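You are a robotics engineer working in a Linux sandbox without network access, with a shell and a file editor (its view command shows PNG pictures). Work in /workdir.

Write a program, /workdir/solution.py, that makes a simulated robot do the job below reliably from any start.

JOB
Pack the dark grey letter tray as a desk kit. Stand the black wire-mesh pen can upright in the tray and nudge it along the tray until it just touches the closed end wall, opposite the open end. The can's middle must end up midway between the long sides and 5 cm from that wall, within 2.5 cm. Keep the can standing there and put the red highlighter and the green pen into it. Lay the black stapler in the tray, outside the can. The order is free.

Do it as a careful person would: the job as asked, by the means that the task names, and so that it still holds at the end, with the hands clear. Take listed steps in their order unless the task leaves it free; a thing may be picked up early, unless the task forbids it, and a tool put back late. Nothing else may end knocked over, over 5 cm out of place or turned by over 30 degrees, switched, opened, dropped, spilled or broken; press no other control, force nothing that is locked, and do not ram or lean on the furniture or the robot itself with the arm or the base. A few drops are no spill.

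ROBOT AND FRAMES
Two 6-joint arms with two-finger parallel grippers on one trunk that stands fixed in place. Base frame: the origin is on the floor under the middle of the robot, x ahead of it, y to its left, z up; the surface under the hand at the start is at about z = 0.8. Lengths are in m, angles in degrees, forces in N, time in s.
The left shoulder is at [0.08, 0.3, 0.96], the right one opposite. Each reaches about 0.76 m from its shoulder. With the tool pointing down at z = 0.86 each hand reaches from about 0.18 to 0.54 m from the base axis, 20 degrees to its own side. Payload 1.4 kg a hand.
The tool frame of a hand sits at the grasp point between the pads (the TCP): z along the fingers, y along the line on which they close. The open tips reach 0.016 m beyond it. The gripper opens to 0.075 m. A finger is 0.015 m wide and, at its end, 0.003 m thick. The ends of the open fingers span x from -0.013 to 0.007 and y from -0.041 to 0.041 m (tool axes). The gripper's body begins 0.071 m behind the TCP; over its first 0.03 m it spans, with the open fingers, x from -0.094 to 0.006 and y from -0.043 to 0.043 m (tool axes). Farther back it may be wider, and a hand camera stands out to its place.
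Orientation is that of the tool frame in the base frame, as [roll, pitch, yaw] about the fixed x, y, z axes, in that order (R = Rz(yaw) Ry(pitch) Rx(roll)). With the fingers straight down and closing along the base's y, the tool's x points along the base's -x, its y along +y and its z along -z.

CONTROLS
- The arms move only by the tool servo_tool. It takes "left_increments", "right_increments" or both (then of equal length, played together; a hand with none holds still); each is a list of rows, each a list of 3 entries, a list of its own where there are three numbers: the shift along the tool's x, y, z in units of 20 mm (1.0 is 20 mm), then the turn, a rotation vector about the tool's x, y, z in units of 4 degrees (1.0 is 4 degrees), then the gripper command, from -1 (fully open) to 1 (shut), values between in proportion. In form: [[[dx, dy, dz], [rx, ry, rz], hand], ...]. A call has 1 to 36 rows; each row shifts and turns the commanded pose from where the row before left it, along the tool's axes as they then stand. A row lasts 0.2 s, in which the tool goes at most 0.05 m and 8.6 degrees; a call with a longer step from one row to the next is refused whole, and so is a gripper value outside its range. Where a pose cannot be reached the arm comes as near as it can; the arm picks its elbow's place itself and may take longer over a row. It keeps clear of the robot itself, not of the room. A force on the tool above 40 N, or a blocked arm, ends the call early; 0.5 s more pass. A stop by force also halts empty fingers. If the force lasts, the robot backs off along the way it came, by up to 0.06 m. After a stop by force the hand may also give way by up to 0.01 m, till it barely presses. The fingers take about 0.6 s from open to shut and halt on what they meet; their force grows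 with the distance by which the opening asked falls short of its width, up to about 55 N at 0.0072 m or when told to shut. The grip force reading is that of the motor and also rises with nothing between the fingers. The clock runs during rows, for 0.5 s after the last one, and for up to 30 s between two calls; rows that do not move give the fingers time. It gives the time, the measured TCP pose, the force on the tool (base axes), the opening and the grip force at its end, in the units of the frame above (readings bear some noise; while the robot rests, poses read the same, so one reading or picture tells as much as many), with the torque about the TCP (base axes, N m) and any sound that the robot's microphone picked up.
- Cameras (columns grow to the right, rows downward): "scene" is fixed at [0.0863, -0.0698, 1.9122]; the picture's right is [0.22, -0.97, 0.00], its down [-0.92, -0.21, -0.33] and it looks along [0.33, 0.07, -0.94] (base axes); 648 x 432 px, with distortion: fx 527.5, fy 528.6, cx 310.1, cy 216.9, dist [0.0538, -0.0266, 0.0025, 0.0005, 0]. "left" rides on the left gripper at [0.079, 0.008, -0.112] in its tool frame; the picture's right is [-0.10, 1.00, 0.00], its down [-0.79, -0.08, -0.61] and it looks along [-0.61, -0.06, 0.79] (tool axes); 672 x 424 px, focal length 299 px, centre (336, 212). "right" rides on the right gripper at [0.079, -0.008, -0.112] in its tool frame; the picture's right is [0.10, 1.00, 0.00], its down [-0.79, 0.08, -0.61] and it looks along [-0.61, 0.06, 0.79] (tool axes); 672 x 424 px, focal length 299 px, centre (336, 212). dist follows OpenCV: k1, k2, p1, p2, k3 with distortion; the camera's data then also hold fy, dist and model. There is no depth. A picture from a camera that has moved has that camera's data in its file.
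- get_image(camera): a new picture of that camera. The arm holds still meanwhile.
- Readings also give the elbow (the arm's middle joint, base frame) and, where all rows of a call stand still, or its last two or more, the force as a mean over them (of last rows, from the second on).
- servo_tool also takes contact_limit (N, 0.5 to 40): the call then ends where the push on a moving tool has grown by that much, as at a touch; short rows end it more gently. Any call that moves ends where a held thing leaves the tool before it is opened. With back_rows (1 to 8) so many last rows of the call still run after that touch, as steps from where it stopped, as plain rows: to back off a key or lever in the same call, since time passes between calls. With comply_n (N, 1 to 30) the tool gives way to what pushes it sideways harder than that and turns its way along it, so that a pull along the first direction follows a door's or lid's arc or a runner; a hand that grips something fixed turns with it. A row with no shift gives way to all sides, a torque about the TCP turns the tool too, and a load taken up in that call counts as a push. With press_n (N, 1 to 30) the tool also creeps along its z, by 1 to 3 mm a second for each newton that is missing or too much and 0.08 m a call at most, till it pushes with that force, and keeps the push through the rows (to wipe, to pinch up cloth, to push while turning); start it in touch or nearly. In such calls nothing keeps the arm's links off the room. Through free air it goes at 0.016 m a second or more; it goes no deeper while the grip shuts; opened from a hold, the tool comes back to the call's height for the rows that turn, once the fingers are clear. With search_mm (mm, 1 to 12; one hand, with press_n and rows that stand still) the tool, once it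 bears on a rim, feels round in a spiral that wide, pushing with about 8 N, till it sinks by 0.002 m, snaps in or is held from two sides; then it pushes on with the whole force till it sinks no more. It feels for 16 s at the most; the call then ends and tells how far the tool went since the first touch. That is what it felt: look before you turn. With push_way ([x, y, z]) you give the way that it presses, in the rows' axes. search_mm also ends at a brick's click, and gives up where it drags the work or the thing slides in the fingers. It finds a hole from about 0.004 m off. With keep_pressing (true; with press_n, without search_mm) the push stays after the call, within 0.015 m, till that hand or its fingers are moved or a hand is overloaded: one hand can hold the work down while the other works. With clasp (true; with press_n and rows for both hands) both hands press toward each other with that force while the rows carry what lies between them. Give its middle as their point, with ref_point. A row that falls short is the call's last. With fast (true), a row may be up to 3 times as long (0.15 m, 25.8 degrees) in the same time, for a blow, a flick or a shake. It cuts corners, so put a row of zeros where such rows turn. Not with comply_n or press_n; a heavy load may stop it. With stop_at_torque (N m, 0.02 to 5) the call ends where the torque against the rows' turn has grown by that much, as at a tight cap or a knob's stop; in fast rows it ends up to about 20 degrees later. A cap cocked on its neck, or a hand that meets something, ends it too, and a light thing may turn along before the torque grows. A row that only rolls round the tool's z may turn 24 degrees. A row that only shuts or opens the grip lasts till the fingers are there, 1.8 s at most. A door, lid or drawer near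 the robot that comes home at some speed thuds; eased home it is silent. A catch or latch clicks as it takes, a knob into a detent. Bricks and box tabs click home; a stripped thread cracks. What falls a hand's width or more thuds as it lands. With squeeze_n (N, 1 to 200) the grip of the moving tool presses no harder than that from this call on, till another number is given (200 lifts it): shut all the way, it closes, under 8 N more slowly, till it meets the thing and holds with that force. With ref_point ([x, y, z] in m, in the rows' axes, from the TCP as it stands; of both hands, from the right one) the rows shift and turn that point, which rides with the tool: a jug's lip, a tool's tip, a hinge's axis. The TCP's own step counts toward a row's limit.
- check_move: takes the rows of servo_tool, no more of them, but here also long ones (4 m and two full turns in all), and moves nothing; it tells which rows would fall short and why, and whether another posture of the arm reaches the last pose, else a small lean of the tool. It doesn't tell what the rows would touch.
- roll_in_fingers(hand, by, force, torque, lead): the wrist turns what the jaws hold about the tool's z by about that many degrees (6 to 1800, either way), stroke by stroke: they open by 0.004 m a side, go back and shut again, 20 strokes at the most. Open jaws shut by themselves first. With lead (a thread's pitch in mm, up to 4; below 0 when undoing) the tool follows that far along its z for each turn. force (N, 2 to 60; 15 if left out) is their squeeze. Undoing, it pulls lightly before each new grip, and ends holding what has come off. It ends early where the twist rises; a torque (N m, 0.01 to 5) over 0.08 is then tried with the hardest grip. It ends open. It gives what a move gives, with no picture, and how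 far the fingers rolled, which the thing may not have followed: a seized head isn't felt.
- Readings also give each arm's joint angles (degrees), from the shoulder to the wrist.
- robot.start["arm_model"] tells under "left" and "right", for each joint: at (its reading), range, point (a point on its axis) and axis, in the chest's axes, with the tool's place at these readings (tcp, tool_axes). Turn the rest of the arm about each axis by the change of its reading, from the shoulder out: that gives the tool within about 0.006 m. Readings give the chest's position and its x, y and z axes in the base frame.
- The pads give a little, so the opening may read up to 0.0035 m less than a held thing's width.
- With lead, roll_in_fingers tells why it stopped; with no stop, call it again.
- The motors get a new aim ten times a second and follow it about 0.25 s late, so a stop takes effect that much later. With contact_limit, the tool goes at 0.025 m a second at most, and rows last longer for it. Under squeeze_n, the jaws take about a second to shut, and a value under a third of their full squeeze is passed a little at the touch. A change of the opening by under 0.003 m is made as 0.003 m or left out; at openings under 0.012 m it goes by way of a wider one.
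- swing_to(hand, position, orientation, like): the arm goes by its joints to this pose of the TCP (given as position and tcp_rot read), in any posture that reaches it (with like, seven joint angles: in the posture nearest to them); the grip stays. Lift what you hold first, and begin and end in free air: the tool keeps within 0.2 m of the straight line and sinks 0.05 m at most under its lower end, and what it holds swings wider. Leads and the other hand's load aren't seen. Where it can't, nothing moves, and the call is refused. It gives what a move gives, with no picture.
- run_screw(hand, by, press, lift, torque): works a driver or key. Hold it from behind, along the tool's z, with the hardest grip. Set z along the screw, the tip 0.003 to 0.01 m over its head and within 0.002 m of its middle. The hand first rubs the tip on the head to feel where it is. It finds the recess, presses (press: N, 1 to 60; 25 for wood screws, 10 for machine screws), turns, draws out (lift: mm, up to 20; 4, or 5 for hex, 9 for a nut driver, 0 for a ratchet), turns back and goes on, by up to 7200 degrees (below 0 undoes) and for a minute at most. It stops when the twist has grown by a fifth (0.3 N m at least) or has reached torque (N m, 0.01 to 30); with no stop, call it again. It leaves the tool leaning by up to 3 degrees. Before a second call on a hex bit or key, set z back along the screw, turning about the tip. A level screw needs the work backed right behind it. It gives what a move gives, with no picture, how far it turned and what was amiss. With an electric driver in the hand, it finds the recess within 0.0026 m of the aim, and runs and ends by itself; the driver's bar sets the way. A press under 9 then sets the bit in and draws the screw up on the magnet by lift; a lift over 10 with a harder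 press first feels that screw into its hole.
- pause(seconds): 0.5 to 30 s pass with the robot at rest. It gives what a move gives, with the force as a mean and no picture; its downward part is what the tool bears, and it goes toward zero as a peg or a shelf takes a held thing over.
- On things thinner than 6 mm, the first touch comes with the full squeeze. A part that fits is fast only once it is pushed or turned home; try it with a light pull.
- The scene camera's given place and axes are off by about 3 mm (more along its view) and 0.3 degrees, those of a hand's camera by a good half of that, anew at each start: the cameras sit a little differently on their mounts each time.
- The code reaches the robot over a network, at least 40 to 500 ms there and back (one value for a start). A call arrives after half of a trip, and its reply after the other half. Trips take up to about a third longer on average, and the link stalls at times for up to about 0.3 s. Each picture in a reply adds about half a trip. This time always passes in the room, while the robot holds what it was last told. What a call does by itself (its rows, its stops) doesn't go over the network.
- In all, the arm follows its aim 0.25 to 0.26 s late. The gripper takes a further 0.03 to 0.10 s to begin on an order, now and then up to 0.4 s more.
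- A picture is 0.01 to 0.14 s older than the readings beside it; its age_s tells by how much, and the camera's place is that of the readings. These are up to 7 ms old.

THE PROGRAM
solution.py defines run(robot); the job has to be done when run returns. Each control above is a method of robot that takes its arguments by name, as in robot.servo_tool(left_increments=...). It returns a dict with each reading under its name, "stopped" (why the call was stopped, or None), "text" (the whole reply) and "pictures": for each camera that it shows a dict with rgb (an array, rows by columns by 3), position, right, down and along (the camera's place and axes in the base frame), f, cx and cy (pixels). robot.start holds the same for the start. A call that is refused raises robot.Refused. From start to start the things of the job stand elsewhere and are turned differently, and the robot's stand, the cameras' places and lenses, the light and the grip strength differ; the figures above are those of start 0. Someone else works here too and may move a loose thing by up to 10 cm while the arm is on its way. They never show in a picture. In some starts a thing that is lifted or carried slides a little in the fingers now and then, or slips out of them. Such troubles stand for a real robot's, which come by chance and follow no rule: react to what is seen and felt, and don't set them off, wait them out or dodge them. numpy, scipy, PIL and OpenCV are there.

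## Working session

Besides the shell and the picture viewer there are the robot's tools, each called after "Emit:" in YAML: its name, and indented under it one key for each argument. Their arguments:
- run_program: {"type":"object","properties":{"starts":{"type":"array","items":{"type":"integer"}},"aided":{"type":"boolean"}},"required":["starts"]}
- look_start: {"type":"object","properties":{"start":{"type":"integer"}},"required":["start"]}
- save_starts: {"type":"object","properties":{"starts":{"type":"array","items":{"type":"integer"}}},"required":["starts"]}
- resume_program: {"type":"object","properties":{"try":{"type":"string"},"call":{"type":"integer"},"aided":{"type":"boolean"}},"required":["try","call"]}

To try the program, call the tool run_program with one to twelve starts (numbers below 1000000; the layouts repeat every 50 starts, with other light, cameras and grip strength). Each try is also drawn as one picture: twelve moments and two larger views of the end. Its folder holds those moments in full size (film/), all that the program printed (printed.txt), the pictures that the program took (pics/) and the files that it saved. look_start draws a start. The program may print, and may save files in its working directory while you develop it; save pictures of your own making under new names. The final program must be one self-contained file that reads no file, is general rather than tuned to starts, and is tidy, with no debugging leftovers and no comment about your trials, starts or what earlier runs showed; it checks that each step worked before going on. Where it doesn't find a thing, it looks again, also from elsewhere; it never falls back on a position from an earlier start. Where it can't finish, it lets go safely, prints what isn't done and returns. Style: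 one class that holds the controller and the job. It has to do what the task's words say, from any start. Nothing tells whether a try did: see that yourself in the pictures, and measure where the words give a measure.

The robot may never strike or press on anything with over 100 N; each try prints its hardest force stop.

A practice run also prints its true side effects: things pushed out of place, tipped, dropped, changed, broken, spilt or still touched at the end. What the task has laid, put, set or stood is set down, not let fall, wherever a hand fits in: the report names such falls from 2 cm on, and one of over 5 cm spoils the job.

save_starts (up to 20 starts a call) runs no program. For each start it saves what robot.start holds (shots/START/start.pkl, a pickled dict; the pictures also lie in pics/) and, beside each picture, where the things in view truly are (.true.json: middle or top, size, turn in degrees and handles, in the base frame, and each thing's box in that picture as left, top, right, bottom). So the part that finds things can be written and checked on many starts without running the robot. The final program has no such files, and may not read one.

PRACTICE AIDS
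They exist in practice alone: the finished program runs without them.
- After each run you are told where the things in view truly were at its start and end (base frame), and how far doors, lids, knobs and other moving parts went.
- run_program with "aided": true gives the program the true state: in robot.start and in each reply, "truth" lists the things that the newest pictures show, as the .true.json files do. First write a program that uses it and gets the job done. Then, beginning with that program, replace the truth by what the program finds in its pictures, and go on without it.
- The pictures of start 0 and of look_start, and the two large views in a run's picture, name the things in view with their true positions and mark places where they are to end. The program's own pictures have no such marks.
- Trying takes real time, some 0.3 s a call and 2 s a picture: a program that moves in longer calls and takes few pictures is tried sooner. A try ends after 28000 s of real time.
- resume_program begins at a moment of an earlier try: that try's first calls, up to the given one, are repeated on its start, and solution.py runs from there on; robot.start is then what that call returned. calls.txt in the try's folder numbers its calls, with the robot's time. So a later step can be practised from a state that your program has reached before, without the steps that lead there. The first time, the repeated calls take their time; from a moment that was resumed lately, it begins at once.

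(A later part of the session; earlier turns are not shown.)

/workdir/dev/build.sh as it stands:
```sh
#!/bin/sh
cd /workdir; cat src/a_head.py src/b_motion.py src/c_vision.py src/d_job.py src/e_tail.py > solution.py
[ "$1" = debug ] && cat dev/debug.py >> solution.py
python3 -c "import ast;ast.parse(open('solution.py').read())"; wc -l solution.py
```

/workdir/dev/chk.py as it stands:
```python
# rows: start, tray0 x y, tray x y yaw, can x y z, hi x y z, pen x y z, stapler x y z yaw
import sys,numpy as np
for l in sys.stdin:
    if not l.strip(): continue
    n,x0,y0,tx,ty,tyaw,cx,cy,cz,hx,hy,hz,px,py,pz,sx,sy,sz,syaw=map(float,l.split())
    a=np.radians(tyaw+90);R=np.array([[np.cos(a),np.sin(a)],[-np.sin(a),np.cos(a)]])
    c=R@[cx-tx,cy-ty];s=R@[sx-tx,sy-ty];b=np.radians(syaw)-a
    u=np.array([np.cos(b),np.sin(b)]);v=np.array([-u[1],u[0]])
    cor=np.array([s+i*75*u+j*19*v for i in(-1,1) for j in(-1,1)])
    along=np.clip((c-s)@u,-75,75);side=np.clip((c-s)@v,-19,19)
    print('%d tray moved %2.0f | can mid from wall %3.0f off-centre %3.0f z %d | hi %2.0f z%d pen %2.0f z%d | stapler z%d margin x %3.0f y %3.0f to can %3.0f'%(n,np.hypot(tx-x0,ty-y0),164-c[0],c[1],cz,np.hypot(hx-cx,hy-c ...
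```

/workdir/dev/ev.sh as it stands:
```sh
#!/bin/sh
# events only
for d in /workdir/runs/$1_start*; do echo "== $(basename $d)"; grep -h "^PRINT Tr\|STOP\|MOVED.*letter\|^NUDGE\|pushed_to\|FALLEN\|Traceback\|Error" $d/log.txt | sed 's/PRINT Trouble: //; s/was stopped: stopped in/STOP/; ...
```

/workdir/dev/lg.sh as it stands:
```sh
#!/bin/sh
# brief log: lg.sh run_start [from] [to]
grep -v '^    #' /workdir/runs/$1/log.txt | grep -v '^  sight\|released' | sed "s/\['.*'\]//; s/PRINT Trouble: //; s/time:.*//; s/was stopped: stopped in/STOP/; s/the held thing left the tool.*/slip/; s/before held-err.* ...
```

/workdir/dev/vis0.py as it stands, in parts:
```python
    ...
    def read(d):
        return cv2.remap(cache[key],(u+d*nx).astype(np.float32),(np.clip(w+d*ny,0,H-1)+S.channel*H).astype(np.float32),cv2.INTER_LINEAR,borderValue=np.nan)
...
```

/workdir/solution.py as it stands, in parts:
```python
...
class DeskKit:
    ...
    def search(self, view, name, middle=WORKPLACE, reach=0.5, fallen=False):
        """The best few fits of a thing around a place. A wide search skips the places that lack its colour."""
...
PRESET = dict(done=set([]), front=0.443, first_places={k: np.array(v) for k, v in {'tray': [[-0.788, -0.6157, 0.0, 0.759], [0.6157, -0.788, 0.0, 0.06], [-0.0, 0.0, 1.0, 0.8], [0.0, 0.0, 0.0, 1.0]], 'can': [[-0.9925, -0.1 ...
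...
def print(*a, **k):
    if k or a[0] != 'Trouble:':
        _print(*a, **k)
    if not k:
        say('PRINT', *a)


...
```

```bash
cd /workdir && dev/lg.sh 030_start106 1 60; grep '^    #' runs/030_start106/log.txt | sed -n 1,22p | cut -c1-170
```

```text
SURVEY #4 tra 0.81/1.0[-3 2]+0 | can 0.45/1.0[-1 2] | sta 0.66/1.0[-5 -0]+1 | hig 0.59/1.0[-4 0]+0 | pen 0.63/1.0[-2 1]+1 [] can in tray [-248 216 -0] true [-248 216 0]
SURVEY #20 tra 0.81/1.0[-3 2]+0 | can 0.45/1.0[-1 2] | sta 0.65/1.0[-4 -0]+1 | hig 0.59/1.0[-4 0]+0 | pen 0.63/1.0[-2 1]+1 [] can in tray [-248 216 0] true [-248 216 0]
PLAN can far right 7.5 stand [586 -68 800]
  MOVED #32 pen pot [821 -263 849] by [9 -3 0] yaw 156.0 154.0 tilt 0
  landed -1
  release can [731 -271 849] yaw 154.0 tilt 0 foot 0.8
SURVEY #38 tra 0.81/1.0[-4 2]+0 | can 0.45/1.0[-1 0] | sta 0.65/1.0[-4 -0]+1 | hig 0.59/1.0[-4 0]+1 | pen 0.63/1.0[-2 1]+1 [] can in tray [-183 279 -0] true [-182 278 0]
PLAN can right 2.9 stand None
  landed -4
  load #54 can 0.08/0.5 change [-6 2 -3] [  8. -10.   4.]   [-5 1 2] tilt 10/7
  load #60 can 0.44/0.5 change [4 2 -1] [-3.  3. -3.]   [-8 0 -1] tilt 16/16
  landed 2
  release can [662 64 860] yaw -155.0 tilt 12 foot 0.804
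  MOVED #67 pen pot [662 64 860] by [-2 0 -7] yaw -155.0 -141.0 tilt 0
SURVEY #75 tra 0.81/1.0[-3 2]+0 | can^ 0.66/0.9[0 -1] | sta 0.65/1.0[-4 -0]+1 | hig 0.59/1.0[-4 0]+0 | pen 0.63/1.0[-2 1]+1  can in tray [77 56 4] true [80 58 4]
NUDGE from [77 56 4] r 2.6 w59 a0
  push [ 21.  60.  57.   0.  39. -26.] [642 25 900]
  landed 1
  MOVED #90 pen pot [660 64 853] by [0 44 0] yaw -141.0 -143.0 tilt 0
  MOVED #91 pen pot [660 108 853] by [-2 24 0] yaw -143.0 -143.0 tilt 0
  pushed_to -0.2
SURVEY #100 tra 0.81/1.0[-3 2]+0 | can^ 0.73/0.8[-2 0] | sta 0.65/1.0[-4 -0]+1 | hig 0.59/1.0[-4 0]+0 | pen 0.63/1.0[-2 1]+1  can in tray [123 4 4] true [125 5 4]
PLAN stapler left 11.9 stand [467 106 800]
  landed 3
  load #114 stapler 0.76/0.9 change [0 0 0] [0. 0. 0.]   [-3 2 -2] tilt 5/6
  load #119 stapler 0.64/1.0 change [0 0 0] [0. 0. 0.]   [-5 2 -3] tilt 1/1
  landed -2
  release stapler [473 102 816] yaw 74.0 tilt 0 foot 0.8
SURVEY #136 tra 0.81/1.0[-3 2]+0 | can^ 0.58/0.9[-3 0] | sta 0.78/1.0[-4 0]+0 | hig 0.59/1.0[-4 0]+0 | pen 0.62/1.0[-2 1]+1  can in tray [123 5 4] true [125 5 4]
PLAN stapler right 8.2 stand None
  landed 0
  load #151 stapler 0.37/0.8 change [-0 0 0] [0. 0. 0.]   [-3 2 0] tilt 3/4
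  load #156 stapler 0.61/0.4 change [-0 0 0] [0. 0. 0.]   [-0 -1 2] tilt 16/16
the right hand does not see the tray where it was
  landed -1
  release stapler [505 136 816] yaw 58.0 tilt 0 foot 0.8
SURVEY #175 tra 0.81/1.0[-3 2]+0 | tra^ 0.90/0.5[-5 3]+0 | can^ 0.65/0.5[-4 -1] | sta 0.76/1.0[-4 1]+1 | hig 0.59/1.0[-4 0]+0 | pen 0.63/1.0[-2 1]+1  can in tray [121 7 4] true [125 5 4]
PLAN stapler right 7.8 stand None
  landed 1
  load #189 stapler 0.40/0.8 change [-0 0 0] [0. 0. 0.]   [-4 -2 1] tilt 4/4
  load #194 stapler 0.62/0.3 change [-0 0 0] [0. 0. 0.]   [-7 2 -1] tilt 37/38
  landed -3
  release stapler [710 69 828] yaw 38.0 tilt 6 foot 0.804
  MOVED #201 stapler [710 69 828] by [0 0 -8] yaw 38.0 38.0 tilt 0
SURVEY #209 tra 0.82/1.0[-3 2]+1 | tra^ 0.92/0.6[-2 2]+1 | can^ 0.31/0.8[-3 0] | sta^ 0.74/0.7[0 -0]+2 | hig 0.59/1.0[-4 0]+0 | pen 0.64/1.0[-2 1]+1  can in tray [124 6 4] true [124 5 4]
PLAN highlighter right 3.2 stand [462 81 800]
  landed -3
  load #223 highlighter 0.82/0.8 change [-0 0 0] [-0.  0.  0.]   [-1 0 -1] slope 0/5
  load #228 highlighter 0.83/1.0 change [-0 0 0] [-0.  0.  0.]   [-7 -1 5] slope 5/8
  landed 3
  release highlighter [467 83 809] yaw -112.0 tilt 1 foot 0.8
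SURVEY #247 tra 0.82/1.0[-3 2]+1 | tra^ 0.78/0.6[-4 3]+0 | can^ - | can^ 0.60/0.8[-2 3] | sta^ 0.76/0.7[3 -0]-1 | hig 0.61/1.0[-5 -1]-0 | pen 0.63/1.0[-2 1]+1  can in tray [124 4 4] true [12
PLAN highlighter left 1.5 stand None
  landed -0
  MOVED #260 highlighter [467 83 809] by [5 -2 0] yaw -112.0 -111.0 tilt 0
  STOP #261 withdraw<work 
the left arm STOP row 7 (left hand): slip
SURVEY #269 tra 0.82/1.0[-3 2]+0 | tra^ 0.81/0.6[-3 2]+0 | can^ 0.37/0.5[-4 -0] | sta^ 0.73/0.7[-1 1]+2 | hig 0.63/1.0[-5 -2]+0 | pen 0.64/1.0[-2 1]+1  can in tray [124 7 4] true [124 5 4]
PLAN highlighter left 1.5 stand None
  landed -1
    #7 t143 l travel<travel<show<calibrate<wor n22 at [455 107 1083] e[-0 0 4] a0.4 F[-6 3 -5] w0.0749  
    #10 t148 l travel<travel<show<calibrate<wor n11 at [633 165 946] e[-2 2 0] a0.7 F[-6 1 2] w0.0749  
    #12 t156 l travel<travel<park<calibrate<wor n32 at [203 510 1036] e[-1 -1 -2] a0.8 F[2 2 2] w0.0749  
    #14 t163 r travel<travel<show<calibrate<wor n25 at [496 -131 1082] e[-1 4 1] a0.6 F[-5 -2 -4] w0.0749  
    #17 t167 r travel<travel<show<calibrate<wor n9 at [506 9 998] e[-1 2 -2] a0.7 F[-1 -1 1] w0.0749  
    #19 t176 r travel<travel<park<calibrate<wor n30 at [201 -507 1037] e[0 4 -1] a0.5 F[1 0 -1] w0.0749  
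    #21 t196 r jaws<pick<work n2 at [200 -507 1036] e[-1 0 -1] a0.2 F[1 -0 1] w0.0749  
    #23 t202 r travel<travel<show<approach<pick n24 at [596 -192 1082] e[-0 5 1] a0.3 F[2 0 2] w0.0749  
    #25 t206 r travel<travel<approach<pick n12 at [729 -257 908] e[-2 4 -4] a1.1 F[-0 0 2] w0.0749  
    #27 t208 r descend<pick<work n4 at [754 -261 904] e[-0 0 -0] a0.2 F[-11 -0 1] w0.0749  
    #29 t211 r descend<pick<work n4 at [769 -263 899] e[-1 -2 -0] a0.1 F[-5 0 2] w0.0749  
    #31 t213 r land<land<descend<pick n3 at [781 -260 896] e[0 1 1] a0.4 F[-10 -1 0] w0.0749  
    #32 t215 r land<land<descend<pick n5 at [799 -261 892] e[0 1 2] a0.2 F[-7 -1 1] w0.0749  
    #33 t216 r jaws<pick<work n2 at [799 -261 893] e[1 0 3] a0.4 F[4 0 1] w0.0737  
    #34 t220 r draw_near<work n17 at [699 -264 893] e[1 2 0] a0.1 F[7 -0 -2] w0.0737 held-err [-1 7 0] tilt 0/0 
    #35 t222 r jaws<release<release<draw_near<w n2 at [699 -264 895] e[-0 0 1] a0.3 F[5 0 -0] w0.0749  
    #36 t224 r withdraw<release<release<draw_ne n6 at [700 -264 954] e[1 0 1] a0.6 F[1 0 -2] w0.0749  
    #37 t230 r travel<travel<park<survey<survey n27 at [200 -509 1037] e[-1 2 -1] a0.6 F[2 -2 1] w0.0749  
    #39 t239 r jaws<pick<work n2 at [199 -507 1036] e[-1 2 -1] a0.3 F[2 -1 2] w0.0519  
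    #42 t249 r travel<travel<show<approach<pick n37 at [676 -349 1007] e[2 5 -1] a0.6 F[-16 0 -5] w0.0519  
    #44 t253 r travel<travel<approach<pick n9 at [729 -231 978] e[-1 2 2] a0.4 F[-4 -2 0] w0.0519  
    #46 t255 r descend<pick<work n5 at [730 -233 936] e[-3 0 -3] a0.6 F[-0 -0 2] w0.0519  
```

View /workdir/runs/030_start106/film.png

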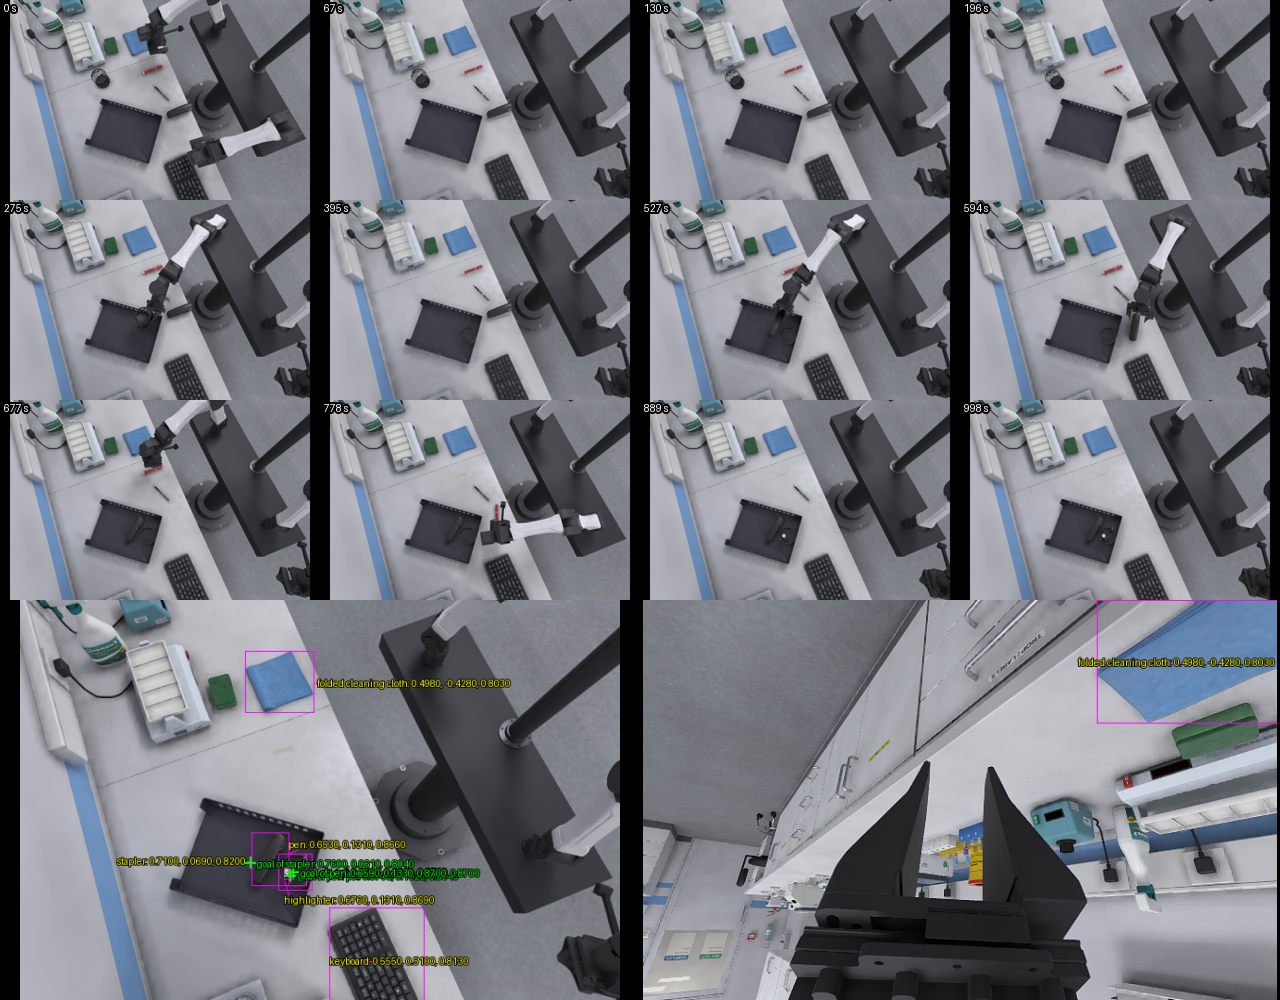

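```bash
cd /workdir && rm -rf src_v9 && cp -r src src_v9 && dev/build.sh debug && grep -c "^PRESET = {}" solution.py && sed -n '/def draw_near/,/def unload/p' src/d_job.py && sed -n '/def move/,/def contacts/p' src/d_job.py
```

```text
1833 solution.py
1
    def draw_near(self, arm):
        """Slides a can that the fingertips barely reach toward the arm, for a better hold. Returns whether it did."""
        load, tool = arm.load, self.forward(arm, arm.angles)
        if load.name != 'can' or not upright(load.origin) or norm((spot(load.origin) - arm.root)[:2]) < SURE_REACH:
            return False
        length, turn = grid([0.1, 0.08, 0.06, 0.04], [0, -20, 20, -40, 40])
        share = np.linspace(0, 1, 12)[:, None]
        heights = np.interp(share, [0, 0.2, 0.8, 1], [0, 0.012, 0.012, 0.003])
        runs = shift(spot(pose(yaw=bearing(arm.root - spot(tool)) + turn) @ pose(share * length, 0, heights))) @ tool
        gaps = self.clearance(arm, self.inverse(arm, runs), touch=('table', 'floor', 'gear'))
        free = gaps.min(0) > min(gaps[0, 0], 0.02) - 0.003
        if free.any():
            self.slide(arm, runs[:, free.argmax()], 0.008)
            self.release(arm, [0, 0, load.hold.lift])
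        return free.any()

    def unload(self, arm):
    def move(self, name):
        """Carries a thing to its goal, or to a place from where that can be done."""
        plan = self.plan(name)
        if plan.cost > UNFIT and name in PENS and 'stapler' in self.done and self.in_tray(spot(self.things[name])):
            # The stapler makes room for a pen that has fallen into the tray, and is laid back last.
            clearing = self.plan('stapler', direct=False)
            if clearing.cost < plan.cost:
                name, plan = 'stapler', clearing
                self.steps.sort(key=lambda step: step == 'stapler')
        if plan.cost > 1.5 * UNFIT:
            raise RuntimeError('found no way to move the ' + name)
        if name == 'can':
            self.unseen_gap = 0
        self.pick(name, plan)
        if self.draw_near(plan.arm):
            return
        self.withdraw(plan.arm, [0, 0, plan.hold.lift])
        self.sight_load(plan.arm)
        if plan.hold.flank:
            self.set_down(plan.arm, plan.stands)
        else:
            self.put(plan.arm, plan.stands)
        if plan.stands is None:
            self.done.add(name)

    @staticmethod
    def contacts(points, lateral, top):
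```

Emit:
run_program:
  starts: [106,156,206,132,153,172]
  aided: true

```text
start 106: the program ran to its end; ended at 858 s after 316 calls; force stops 0; side effects: none; picture: runs/031_start106/film.png
truly, at the start (base frame, m): pen pot middle [0.789, -0.258, 0.849], turned 173.0 degrees; letter tray top [0.759, 0.06, 0.804], turned 52.0 degrees; highlighter middle [0.494, -0.221, 0.808], turned -180.0 degrees; pen middle [0.498, -0.069, 0.805], turned -68.0 degrees; stapler middle [0.443, 0.065, 0.816], turned -1.0 degrees; folded cleaning cloth middle [0.498, -0.428, 0.803], its own corners [[0.416, -0.351, 0.801], [0.416, -0.358, 0.803], [0.42, -0.358, 0.804], [0.427, -0.354, 0.805]], 27% lying open; stapler arm middle [0.444, 0.065, 0.841], turned to -0.0 degrees (shut 0.0, open 9.0); keyboard middle [0.555, 0.51, 0.813], turned -88.0 degrees; sponge middle [0.67, -0.45, 0.816]; blood counter tube drawer middle [0.708, 0.56, 0.902], slid to 0.0 (shut 0.0, open 0.11); top letter tray middle [0.759, 0.06, 0.835], turned 52.0 degrees
truly, at the end (base frame, m): pen pot middle [0.658, 0.133, 0.853], turned -144.0 degrees; letter tray top [0.759, 0.06, 0.804], turned 52.0 degrees; highlighter middle [0.68, 0.128, 0.869], turned -12.0 degrees; pen middle [0.634, 0.137, 0.877], turned 0.0 degrees; stapler middle [0.707, 0.071, 0.82], turned 36.0 degrees; folded cleaning cloth middle [0.498, -0.428, 0.803], its own corners [[0.416, -0.351, 0.801], [0.416, -0.358, 0.803], [0.42, -0.358, 0.804], [0.427, -0.354, 0.805]], 27% lying open; keyboard middle [0.555, 0.51, 0.813], turned -88.0 degrees
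truly, parts that move: stapler arm turns from 0 (shut) to 9 (open) degrees: -0 at the start, -0 to -0 on the way, -0 at the end; blood counter tube drawer slides from 0 (shut) to 110 (open) mm: 0 at the start, 0 to 0 on the way, 0 at the end; blood counter clean key slides from 0 (shut) to 2 (open) mm: -0 at the start, -0 to -0 on the way, -0 at the end; blood counter control key slides from 0 (shut) to 2 (open) mm: -0 at the start, -0 to -0 on the way, -0 at the end; blood counter lyse feed arm turns from 0 (shut) to 90 (open) degrees: -0 at the start, -0 to -0 on the way, -0 at the end; tube rocker cradle turns from -22 (shut) to 22 (open) degrees: 0 at the start, 0 to 0 on the way, 0 at the end; tube rocker power switch turns from -12 (shut) to 12 (open) degrees: -12 at the start, -12 to -12 on the way, -12 at the end; vortex mixer cup slides from 0 (shut) to 3 (open) mm: -0 at the start, -0 to -0 on the way, -0 at the end
The desk kit is packed.

start 156: the program ran to its end; ended at 775 s after 288 calls; force stops 0; side effects: none; picture: runs/031_start156/film.png
truly, at the start (base frame, m): pen pot middle [0.789, -0.258, 0.849], turned 173.0 degrees; letter tray top [0.759, 0.06, 0.804], turned 52.0 degrees; highlighter middle [0.494, -0.221, 0.808], turned -180.0 degrees; pen middle [0.498, -0.069, 0.805], turned -68.0 degrees; stapler middle [0.443, 0.065, 0.816], turned -1.0 degrees; folded cleaning cloth middle [0.498, -0.428, 0.803], its own corners [[0.416, -0.351, 0.801], [0.416, -0.358, 0.803], [0.42, -0.358, 0.804], [0.427, -0.354, 0.805]], 27% lying open; stapler arm middle [0.444, 0.065, 0.841], turned to -0.0 degrees (shut 0.0, open 9.0); keyboard middle [0.555, 0.51, 0.813], turned -88.0 degrees; sponge middle [0.67, -0.45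, 0.816]; blood counter control key middle [0.688, 0.485, 1.025], slid to -0.0 (shut 0.0, open 0.002); blood counter clean key middle [0.688, 0.485, 1.06], slid to -0.0 (shut 0.0, open 0.002); blood counter tube drawer middle [0.708, 0.56, 0.902], slid to 0.0 (shut 0.0, open 0.11); blood counter count key middle [0.688, 0.55, 1.06], slid to -0.0 (shut 0.0, open 0.002); top letter tray middle [0.759, 0.06, 0.835], turned 52.0 degrees
truly, at the end (base frame, m): pen pot middle [0.657, 0.133, 0.853], turned -144.0 degrees; letter tray top [0.759, 0.061, 0.804], turned 52.0 degrees; highlighter middle [0.674, 0.13, 0.869], turned -10.0 degrees; pen middle [0.657, 0.13, 0.879], turned -2.0 degrees; stapler middle [0.706, 0.071, 0.82], turned 37.0 degrees; folded cleaning cloth middle [0.498, -0.428, 0.803], its own corners [[0.416, -0.351, 0.801], [0.416, -0.358, 0.803], [0.42, -0.358, 0.804], [0.427, -0.354, 0.805]], 27% lying open; keyboard middle [0.555, 0.51, 0.813], turned -88.0 degrees
truly, parts that move: stapler arm turns from 0 (shut) to 9 (open) degrees: -0 at the start, -0 to -0 on the way, -0 at the end; blood counter control key slides from 0 (shut) to 2 (open) mm: -0 at the start, -0 to -0 on the way, -0 at the end; blood counter clean key slides from 0 (shut) to 2 (open) mm: -0 at the start, -0 to -0 on the way, -0 at the end; blood counter tube drawer slides from 0 (shut) to 110 (open) mm: 0 at the start, 0 to 0 on the way, 0 at the end; blood counter count key slides from 0 (shut) to 2 (open) mm: -0 at the start, -0 to -0 on the way, -0 at the end; blood counter lyse feed arm turns from 0 (shut) to 90 (open) degrees: -0 at the start, -0 to -0 on the way, -0 at the end; tube rocker cradle turns from -22 (shut) to 22 (open) degrees: 0 at the start, 0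 to 0 on the way, 0 at the end; tube rocker power switch turns from -12 (shut) to 12 (open) degrees: -12 at the start, -12 to -12 on the way, -12 at the end
The desk kit is packed.

start 206: the program ran to its end; ended at 824 s after 286 calls; force stops 0; side effects: none; picture: runs/031_start206/film.png
truly, at the start (base frame, m): pen pot middle [0.789, -0.258, 0.849], turned 173.0 degrees; letter tray top [0.759, 0.06, 0.804], turned 52.0 degrees; highlighter middle [0.494, -0.221, 0.808], turned -180.0 degrees; pen middle [0.498, -0.069, 0.805], turned -68.0 degrees; stapler middle [0.443, 0.065, 0.816], turned -1.0 degrees; folded cleaning cloth middle [0.498, -0.428, 0.803], its own corners [[0.416, -0.351, 0.801], [0.416, -0.358, 0.803], [0.42, -0.358, 0.804], [0.427, -0.354, 0.805]], 27% lying open; stapler arm middle [0.444, 0.065, 0.841], turned to -0.0 degrees (shut 0.0, open 9.0); keyboard middle [0.555, 0.51, 0.813], turned -88.0 degrees; sponge middle [0.67, -0.45, 0.816]; blood counter tube drawer middle [0.708, 0.56, 0.902], slid to 0.0 (shut 0.0, open 0.11); top letter tray middle [0.759, 0.06, 0.835], turned 52.0 degrees
truly, at the end (base frame, m): pen pot middle [0.658, 0.132, 0.853], turned -126.0 degrees; letter tray top [0.759, 0.061, 0.804], turned 52.0 degrees; highlighter middle [0.654, 0.132, 0.864], turned 127.0 degrees; pen middle [0.663, 0.151, 0.876], turned 77.0 degrees; stapler middle [0.706, 0.083, 0.82], turned 42.0 degrees; folded cleaning cloth middle [0.498, -0.428, 0.803], its own corners [[0.416, -0.351, 0.801], [0.416, -0.358, 0.803], [0.42, -0.358, 0.804], [0.427, -0.354, 0.805]], 27% lying open; keyboard middle [0.555, 0.51, 0.813], turned -88.0 degrees
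truly, parts that move: stapler arm turns from 0 (shut) to 9 (open) degrees: -0 at the start, -0 to -0 on the way, -0 at the end; blood counter tube drawer slides from 0 (shut) to 110 (open) mm: 0 at the start, 0 to 0 on the way, 0 at the end; blood counter clean key slides from 0 (shut) to 2 (open) mm: -0 at the start, -0 to -0 on the way, -0 at the end; blood counter control key slides from 0 (shut) to 2 (open) mm: -0 at the start, -0 to -0 on the way, -0 at the end; blood counter lyse feed arm turns from 0 (shut) to 90 (open) degrees: -0 at the start, -0 to -0 on the way, -0 at the end; tube rocker cradle turns from -22 (shut) to 22 (open) degrees: 0 at the start, 0 to 0 on the way, 0 at the end; tube rocker power switch turns from -12 (shut) to 12 (open) degrees: -12 at the start, -12 to -12 on the way, -12 at the end; blood counter count key slides from 0 (shut) to 2 (open) mm: -0 at the start, -0 to -0 on the way, -0 at the end
The desk kit is packed.

start 132: the program ran to its end; ended at 637 s after 261 calls; force stops 0; side effects: none; picture: runs/031_start132/film.png
truly, at the start (base frame, m): pen pot middle [0.642, -0.11, 0.849], turned 152.0 degrees; letter tray top [0.745, 0.171, 0.804], turned 101.0 degrees; highlighter middle [0.386, -0.055, 0.808], turned -39.0 degrees; pen middle [0.501, 0.113, 0.805], turned -99.0 degrees; stapler middle [0.407, 0.259, 0.816], turned -52.0 degrees; stapler arm middle [0.408, 0.258, 0.841], turned to -0.0 degrees (shut 0.0, open 9.0); folded cleaning cloth middle [0.448, -0.328, 0.803], its own corners [[0.366, -0.251, 0.801], [0.366, -0.258, 0.803], [0.37, -0.258, 0.804], [0.377, -0.254, 0.805]], 27% lying open; sponge middle [0.62, -0.35, 0.816]; tube rocker power switch middle [0.681, -0.505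, 0.821], turned to -12.0 degrees (shut -12.0, open 12.0); top letter tray middle [0.745, 0.171, 0.835], turned 101.0 degrees; tube rocker middle [0.77, -0.4, 0.852], turned -90.0 degrees; blood counter tube drawer middle [0.658, 0.66, 0.902], slid to 0.0 (shut 0.0, open 0.11); keyboard middle [0.557, 0.71, 0.813], turned -88.0 degrees
truly, at the end (base frame, m): pen pot middle [0.623, 0.147, 0.853], turned -154.0 degrees; letter tray top [0.744, 0.171, 0.804], turned 101.0 degrees; highlighter middle [0.618, 0.146, 0.863], turned -113.0 degrees; pen middle [0.623, 0.124, 0.875], turned -101.0 degrees; stapler middle [0.765, 0.213, 0.82], turned -3.0 degrees; folded cleaning cloth middle [0.448, -0.328, 0.803], its own corners [[0.366, -0.251, 0.801], [0.366, -0.258, 0.803], [0.37, -0.258, 0.804], [0.377, -0.254, 0.805]], 27% lying open
truly, parts that move: stapler arm turns from 0 (shut) to 9 (open) degrees: -0 at the start, -0 to -0 on the way, -0 at the end; tube rocker power switch turns from -12 (shut) to 12 (open) degrees: -12 at the start, -12 to -12 on the way, -12 at the end; blood counter tube drawer slides from 0 (shut) to 110 (open) mm: 0 at the start, 0 to 0 on the way, 0 at the end; blood counter control key slides from 0 (shut) to 2 (open) mm: -0 at the start, -0 to -0 on the way, -0 at the end; blood counter clean key slides from 0 (shut) to 2 (open) mm: -0 at the start, -0 to -0 on the way, -0 at the end; blood counter lyse feed arm turns from 0 (shut) to 90 (open) degrees: -0 at the start, -0 to -0 on the way, -0 at the end; blood counter count key slides from 0 (shut) to 2 (open) mm: -0 at the start, -0 to -0 on the way, -0 at the end; tube rocker cradle turns from -22 (shut) to 22 (open) degrees: 0 at the start, 0 to 0 on the way, 0 at the end
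The desk kit is packed.

start 153: the program ran to its end; ended at 433 s after 188 calls; force stops 0; side effects: none; picture: runs/031_start153/film.png
truly, at the start (base frame, m): pen pot middle [0.69, -0.003, 0.849], turned -89.0 degrees; letter tray top [0.67, 0.249, 0.804], turned -86.0 degrees; highlighter middle [0.435, -0.102, 0.808], turned 46.0 degrees; pen middle [0.364, 0.038, 0.805], turned 84.0 degrees; stapler middle [0.398, 0.347, 0.816], turned -4.0 degrees; stapler arm middle [0.399, 0.347, 0.841], turned to -0.0 degrees (shut 0.0, open 9.0); folded cleaning cloth middle [0.448, -0.328, 0.803], its own corners [[0.366, -0.251, 0.801], [0.366, -0.258, 0.803], [0.37, -0.258, 0.804], [0.377, -0.254, 0.805]], 27% lying open; sponge middle [0.62, -0.35, 0.816]; top letter tray middle [0.67, 0.249, 0.835], turned -86.0 degrees; tube rocker power switch middle [0.681, -0.505, 0.821], turned to -12.0 degrees (shut -12.0, open 12.0); tube rocker middle [0.77, -0.4, 0.852], turned -90.0 degrees; tube rocker cradle middle [0.78, -0.4, 0.894], turned to 0.0 degrees (shut -22.0, open 22.0); blood counter control key middle [0.638, 0.585, 1.025], slid to -0.0 (shut 0.0, open 0.002); blood counter clean key middle [0.638, 0.585, 1.06], slid to -0.0 (shut 0.0, open 0.002); blood counter tube drawer middle [0.658, 0.66, 0.902], slid to 0.0 (shut 0.0, open 0.11)
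truly, at the end (base frame, m): pen pot middle [0.796, 0.257, 0.853], turned -74.0 degrees; letter tray top [0.671, 0.249, 0.804], turned -86.0 degrees; highlighter middle [0.822, 0.252, 0.869], turned -1.0 degrees; pen middle [0.773, 0.265, 0.877], turned 2.0 degrees; stapler middle [0.628, 0.274, 0.82], turned -7.0 degrees; folded cleaning cloth middle [0.448, -0.328, 0.803], its own corners [[0.366, -0.251, 0.801], [0.366, -0.258, 0.803], [0.37, -0.258, 0.804], [0.377, -0.254, 0.805]], 27% lying open; blood counter control key middle [0.638, 0.585, 1.025], slid to -0.0 (shut 0.0, open 0.002); blood counter clean key middle [0.638, 0.585, 1.06], slid to -0.0 (shut 0.0, open 0.002)
truly, parts that move: stapler arm turns from 0 (shut) to 9 (open) degrees: -0 at the start, -0 to -0 on the way, -0 at the end; tube rocker power switch turns from -12 (shut) to 12 (open) degrees: -12 at the start, -12 to -12 on the way, -12 at the end; tube rocker cradle turns from -22 (shut) to 22 (open) degrees: 0 at the start, 0 to 0 on the way, 0 at the end; blood counter control key slides from 0 (shut) to 2 (open) mm: -0 at the start, -0 to -0 on the way, -0 at the end; blood counter clean key slides from 0 (shut) to 2 (open) mm: -0 at the start, -0 to -0 on the way, -0 at the end; blood counter tube drawer slides from 0 (shut) to 110 (open) mm: 0 at the start, 0 to 0 on the way, 0 at the end; blood counter lyse feed arm turns from 0 (shut) to 90 (open) degrees: -0 at the start, -0 to -0 on the way, -0 at the end; blood counter diluent feed arm turns from 0 (shut) to 90 (open) degrees: -0 at the start, -0 to -0 on the way, -0 at the end
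The desk kit is packed.

start 172: the program ran to its end; ended at 608 s after 246 calls; force stops 0; side effects: none; picture: runs/031_start172/film.png
truly, at the start (base frame, m): pen pot middle [0.705, -0.07, 0.849], turned -54.0 degrees; letter tray top [0.686, 0.178, 0.804], turned -177.0 degrees; highlighter middle [0.475, -0.101, 0.808], turned 36.0 degrees; pen middle [0.376, 0.057, 0.805], turned 88.0 degrees; stapler middle [0.408, 0.264, 0.816], turned -90.0 degrees; stapler arm middle [0.408, 0.263, 0.841], turned to -0.0 degrees (shut 0.0, open 9.0); folded cleaning cloth middle [0.448, -0.328, 0.803], its own corners [[0.366, -0.251, 0.801], [0.366, -0.258, 0.803], [0.37, -0.258, 0.804], [0.377, -0.254, 0.805]], 27% lying open; sponge middle [0.62, -0.35, 0.816]; top letter tray middle [0.686, 0.178, 0.835], turned -177.0 degrees; tube rocker middle [0.77, -0.4, 0.852], turned -90.0 degrees; tube rocker cradle middle [0.78, -0.4, 0.894], turned to 0.0 degrees (shut -22.0, open 22.0); blood counter tube drawer middle [0.658, 0.66, 0.902], slid to 0.0 (shut 0.0, open 0.11)
truly, at the end (base frame, m): pen pot middle [0.694, 0.055, 0.853], turned -25.0 degrees; letter tray top [0.688, 0.178, 0.804], turned -177.0 degrees; highlighter middle [0.698, 0.063, 0.863], turned -40.0 degrees; pen middle [0.675, 0.059, 0.874], turned 136.0 degrees; stapler middle [0.675, 0.284, 0.82], turned -1.0 degrees; folded cleaning cloth middle [0.448, -0.328, 0.803], its own corners [[0.366, -0.251, 0.801], [0.366, -0.258, 0.803], [0.37, -0.258, 0.804], [0.377, -0.254, 0.805]], 27% lying open; keyboard middle [0.505, 0.746, 0.813], turned -88.0 degrees
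truly, parts that move: stapler arm turns from 0 (shut) to 9 (open) degrees: -0 at the start, -0 to -0 on the way, -0 at the end; tube rocker cradle turns from -22 (shut) to 22 (open) degrees: 0 at the start, 0 to 0 on the way, 0 at the end; blood counter tube drawer slides from 0 (shut) to 110 (open) mm: 0 at the start, 0 to 0 on the way, 0 at the end; blood counter control key slides from 0 (shut) to 2 (open) mm: -0 at the start, -0 to -0 on the way, -0 at the end; blood counter clean key slides from 0 (shut) to 2 (open) mm: -0 at the start, -0 to -0 on the way, -0 at the end; blood counter lyse feed arm turns from 0 (shut) to 90 (open) degrees: -0 at the start, -0 to -0 on the way, -0 at the end; blood counter diluent feed arm turns from 0 (shut) to 90 (open) degrees: -0 at the start, -0 to -0 on the way, -0 at the end; tube rocker power switch turns from -12 (shut) to 12 (open) degrees: -12 at the start, -12 to -12 on the way, -12 at the end
The desk kit is packed.
```

```bash
cd /workdir && dev/ev.sh 031; for s in 106 156 206 132; do dev/lg.sh 031_start$s 3 12; done; python3 dev/chk.py <<'E'
106 759 60 759 60 52 658 133 853 680 128 869 634 137 877 707 71 820 36
156 759 60 759 61 52 657 133 853 674 130 869 657 130 879 706 71 820 37
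206 759 60 759 61 52 658 132 853 654 132 864 663 151 876 706 83 820 42
132 745 171 744 171 101 623 147 853 618 146 863 623 124 875 765 213 820 -3
153 670 249 671 249 -86 796 257 853 822 252 869 773 265 877 628 274 820 -7
172 686 178 688 178 -177 694 55 853 698 63 863 675 59 874 675 284 820 -1
E
```

```text
== 031_start106
NUDGE from [84 56 4] r 2.5 w55 a0; pushed_to -1.5;the right hand does not see the tray where it was; STOP #269 travel<travel<show<approach<put ;the right arm STOP row 8 (right hand): slip;
   end [124 2 4] true [125 5 4]
== 031_start132
NUDGE from [56 -31 4] l 1.7 w60 a0; pushed_to 8.4;NUDGE from [90 1 4] l 1.5 w58 a0; pushed_to -6.4; STOP #154 withdraw<work ;the right arm STOP row 7 (right hand): slip; STOP #215 withdraw<work ;the left arm STOP row 7 (left hand): slip;
   end [124 2 4] true [123 0 4]
== 031_start153
NUDGE from [60 1 4] l 1.0 w37 a0; pushed_to 2.6;
   end [130 -1 4] true [125 -1 4]
== 031_start156
NUDGE from [78 50 4] r 2.7 w58 a0; pushed_to 1.2;the right hand does not see the tray where it was;
   end [121 6 4] true [125 6 4]
== 031_start172
NUDGE from [65 17 4] l 0.9 w57 a0; pushed_to -1.5; tray #147 [2 0 0] ; STOP #170 withdraw<work ;the left arm STOP row 5 (left hand): slip;
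   end [123 3 4] true [123 -0 4]
== 031_start206
found no way to set the can down;NUDGE from [87 52 4] r 2.3 w60 a0; pushed_to -3.7; STOP #209 withdraw<work ;the left arm STOP row 7 (left hand): slip;
   end [122 5 4] true [123 6 4]
PLAN can right 4.4 stand None
  landed 4
  MOVED #34 pen pot [789 -258 849] by [10 -8 0] yaw 173.0 158.0 tilt 0
  release can [700 -269 849] yaw 158.0 tilt 1 foot 0.8
SURVEY #39 tra 0.81/1.0[-3 2]+0 | can 0.44/1.0[-1 1] | sta 0.65/1.0[-4 -0]+1 | hig 0.59/1.0[-4 0]+0 | pen 0.62/1.0[-2 1]+1 [] can in tray [-156 296 -0] true [-155 296 0]
PLAN can right 2.1 stand None
  landed -3
  MOVED #52 pen pot [699 -269 849] by [-1 2 1] yaw 158.0 154.0 tilt 1
  load #54 can 0.08/0.5 change [-5 -0 -2] [-2.  0.  1.]   [2 -2 2] tilt 2/1
  load #60 can 0.06/0.5 change [1 -3 0] [ 8. -8.  5.]   [-11 -8 11] tilt 17/19
PLAN can right 4.8 stand None
  landed 1
  MOVED #34 pen pot [789 -258 849] by [18 -3 5] yaw 173.0 158.0 tilt 8
  release can [702 -265 853] yaw 158.0 tilt 7 foot 0.798
  MOVED #36 pen pot [702 -265 853] by [0 1 -4] yaw 158.0 150.0 tilt 0
SURVEY #39 tra 0.75/1.0[8 -2]+0 | can 0.50/1.0[8 -4] | sta 0.77/1.0[6 -2]-180 | hig 0.68/1.0[5 -3]+0 | pen 0.67/1.0[7 -1]+0 [] can in tray [-155 292 -0] true [-155 290 0]
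PLAN can right 1.8 stand None
  landed -4
  MOVED #52 pen pot [702 -264 849] by [0 3 2] yaw 150.0 146.0 tilt 3
  load #54 can 0.10/0.5 change [-4 2 -0] [-1. -3. -0.]   [11 -5 1] tilt 1/1
PLAN can right 4.3 stand None
  landed 5
  MOVED #34 pen pot [789 -258 849] by [13 -3 1] yaw 173.0 164.0 tilt 2
  release can [700 -263 850] yaw 164.0 tilt 1 foot 0.8
SURVEY #39 tra 0.73/1.0[-1 -1]+0 | can 0.45/1.0[-0 1] | sta 0.80/1.0[0 -0]-0 | hig 0.67/1.0[-2 0]+0 | pen 0.69/1.0[-0 2]+1 [] can in tray [-151 289 0] true [-153 290 0]
PLAN can right 1.7 stand None
  landed -3
  MOVED #52 pen pot [701 -263 849] by [-4 5 1] yaw 163.0 156.0 tilt 2
  load #54 can 0.00/0.5 change [-3 1 -0] [ -1. -18.  -3.]   [1 -3 3] tilt 17/16
found no way to set the can down
PLAN can left 2.8 stand None
  landed -3
  MOVED #34 pen pot [642 -110 849] by [10 -1 4] yaw 152.0 155.0 tilt 6
  load #36 can 0.18/0.5 change [-4 2 7] [ -1. -14.  -2.]   [0 -2 2] tilt 15/14
  load #42 can 0.35/0.6 change [-1 0 2] [-0. -3.  0.]   [2 0 4] tilt 4/2
  landed 4
  release can [680 192 855] yaw -169.0 tilt 3 foot 0.803
  MOVED #49 pen pot [680 192 855] by [1 0 -2] yaw -169.0 -167.0 tilt 0
SURVEY #56 tra 0.83/1.0[2 -1]+0 | can^ 0.66/0.9[6 -3] | sta 0.78/1.0[1 1]+180 | hig 0.64/1.0[1 -1]-1 | pen 0.73/1.0[3 1]+0  can in tray [56 -31 4] true [59 -33 4]
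NUDGE from [56 -31 4] l 1.7 w60 a0
106 tray moved  0 | can mid from wall  39 off-centre   5 z 853 | hi 23 z869 pen 24 z877 | stapler z820 margin x  77 y  17 to can  20
156 tray moved  1 | can mid from wall  39 off-centre   6 z 853 | hi 17 z869 pen  3 z879 | stapler z820 margin x  78 y  15 to can  20
206 tray moved  1 | can mid from wall  41 off-centre   6 z 853 | hi  4 z864 pen 20 z876 | stapler z820 margin x  77 y  25 to can  10
132 tray moved  1 | can mid from wall  41 off-centre   0 z 853 | hi  5 z863 pen 23 z875 | stapler z820 margin x  58 y  44 to can  43
153 tray moved  1 | can mid from wall  39 off-centre  -1 z 853 | hi 26 z869 pen 24 z877 | stapler z820 margin x  46 y  57 to can  54
172 tray moved  2 | can mid from wall  41 off-centre  -0 z 853 | hi  9 z863 pen 19 z874 | stapler z820 margin x  33 y  34 to can 170
```

```bash
cd /workdir && dev/build.sh && awk 'length>120{print FILENAME": "FNR}' solution.py; python3 -m pyflakes solution.py 2>&1 | head; python3 - <<'P'
import re,ast
s=open('solution.py').read();t=ast.parse(s)
names=[]
for n in t.body:
    if isinstance(n,ast.Assign):
        for x in ast.walk(n.targets[0]):
            if isinstance(x,ast.Name): names.append(x.id)
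    if isinstance(n,ast.FunctionDef): names.append(n.name)
    if isinstance(n,ast.ClassDef): names+=[f.name for f in n.body if isinstance(f,ast.FunctionDef)]
print('used once:',[n for n in names if len(re.findall(r'\b'+n+r'\b',s))<2])
print([l for l in s.splitlines() if re.search(r'open\(|truth|pickle|print\(|sleep',l)])
P
grep -n "#" solution.py | grep -v "\-\-\-\-"; cp solution.py solution_032.py; ls runs | sed 's/.*start//' | sort -n | uniq | tr '\n' ' '
```

```text
1599 solution.py
python3.13: No module named pyflakes
used once: ['__init__']
["                print('Trouble:', trouble)", "            print('Trouble:', trouble)", "        print('Not done: ' + ', '.join(left) if left else 'The desk kit is packed.')"]
47:# Per hold: the thing, how it rests and may be spun about its z, the openings to come down and to let go with, the
48:# range of the opening around it, the squeeze (N) and the lift. The can is wider than the fingers open, so it is
49:# taken by its rim or, when it has fallen over or stands too far off for that, by its nearest flank. A pen in a
50:# tight spot is taken with less opening.
63:# Per thing: the colour map, its level and the height at which a core of some radius is filled with that level, the
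64:# steps of a search in place and turn, the scores from which a fit counts where it was expected and elsewhere, and
65:# the distance from the middle of the workplace beyond which a first fit has to be better than that.
1205:            # The table came early, so the pen lies nearer to the hand camera than it looked.
1214:            # A fingertip that has caught on an edge comes free when it no longer presses down.
1317:            # The stapler makes room for a pen that has fallen into the tray, and is laid back last.
0 1 2 3 4 5 6 7 8 9 10 11 12 13 14 15 16 17 18 19 20 21 22 23 24 25 26 27 28 29 30 31 32 33 34 35 36 37 38 39 51 52 54 56 57 59 60 63 68 74 76 77 78 102 104 106 109 110 113 117 119 121 126 129 132 133 152 153 154 156 158 159 165 167 171 172 175 182 206 grep: warning: stray \ before -
grep: warning: stray \ before -
grep: warning: stray \ before -
```

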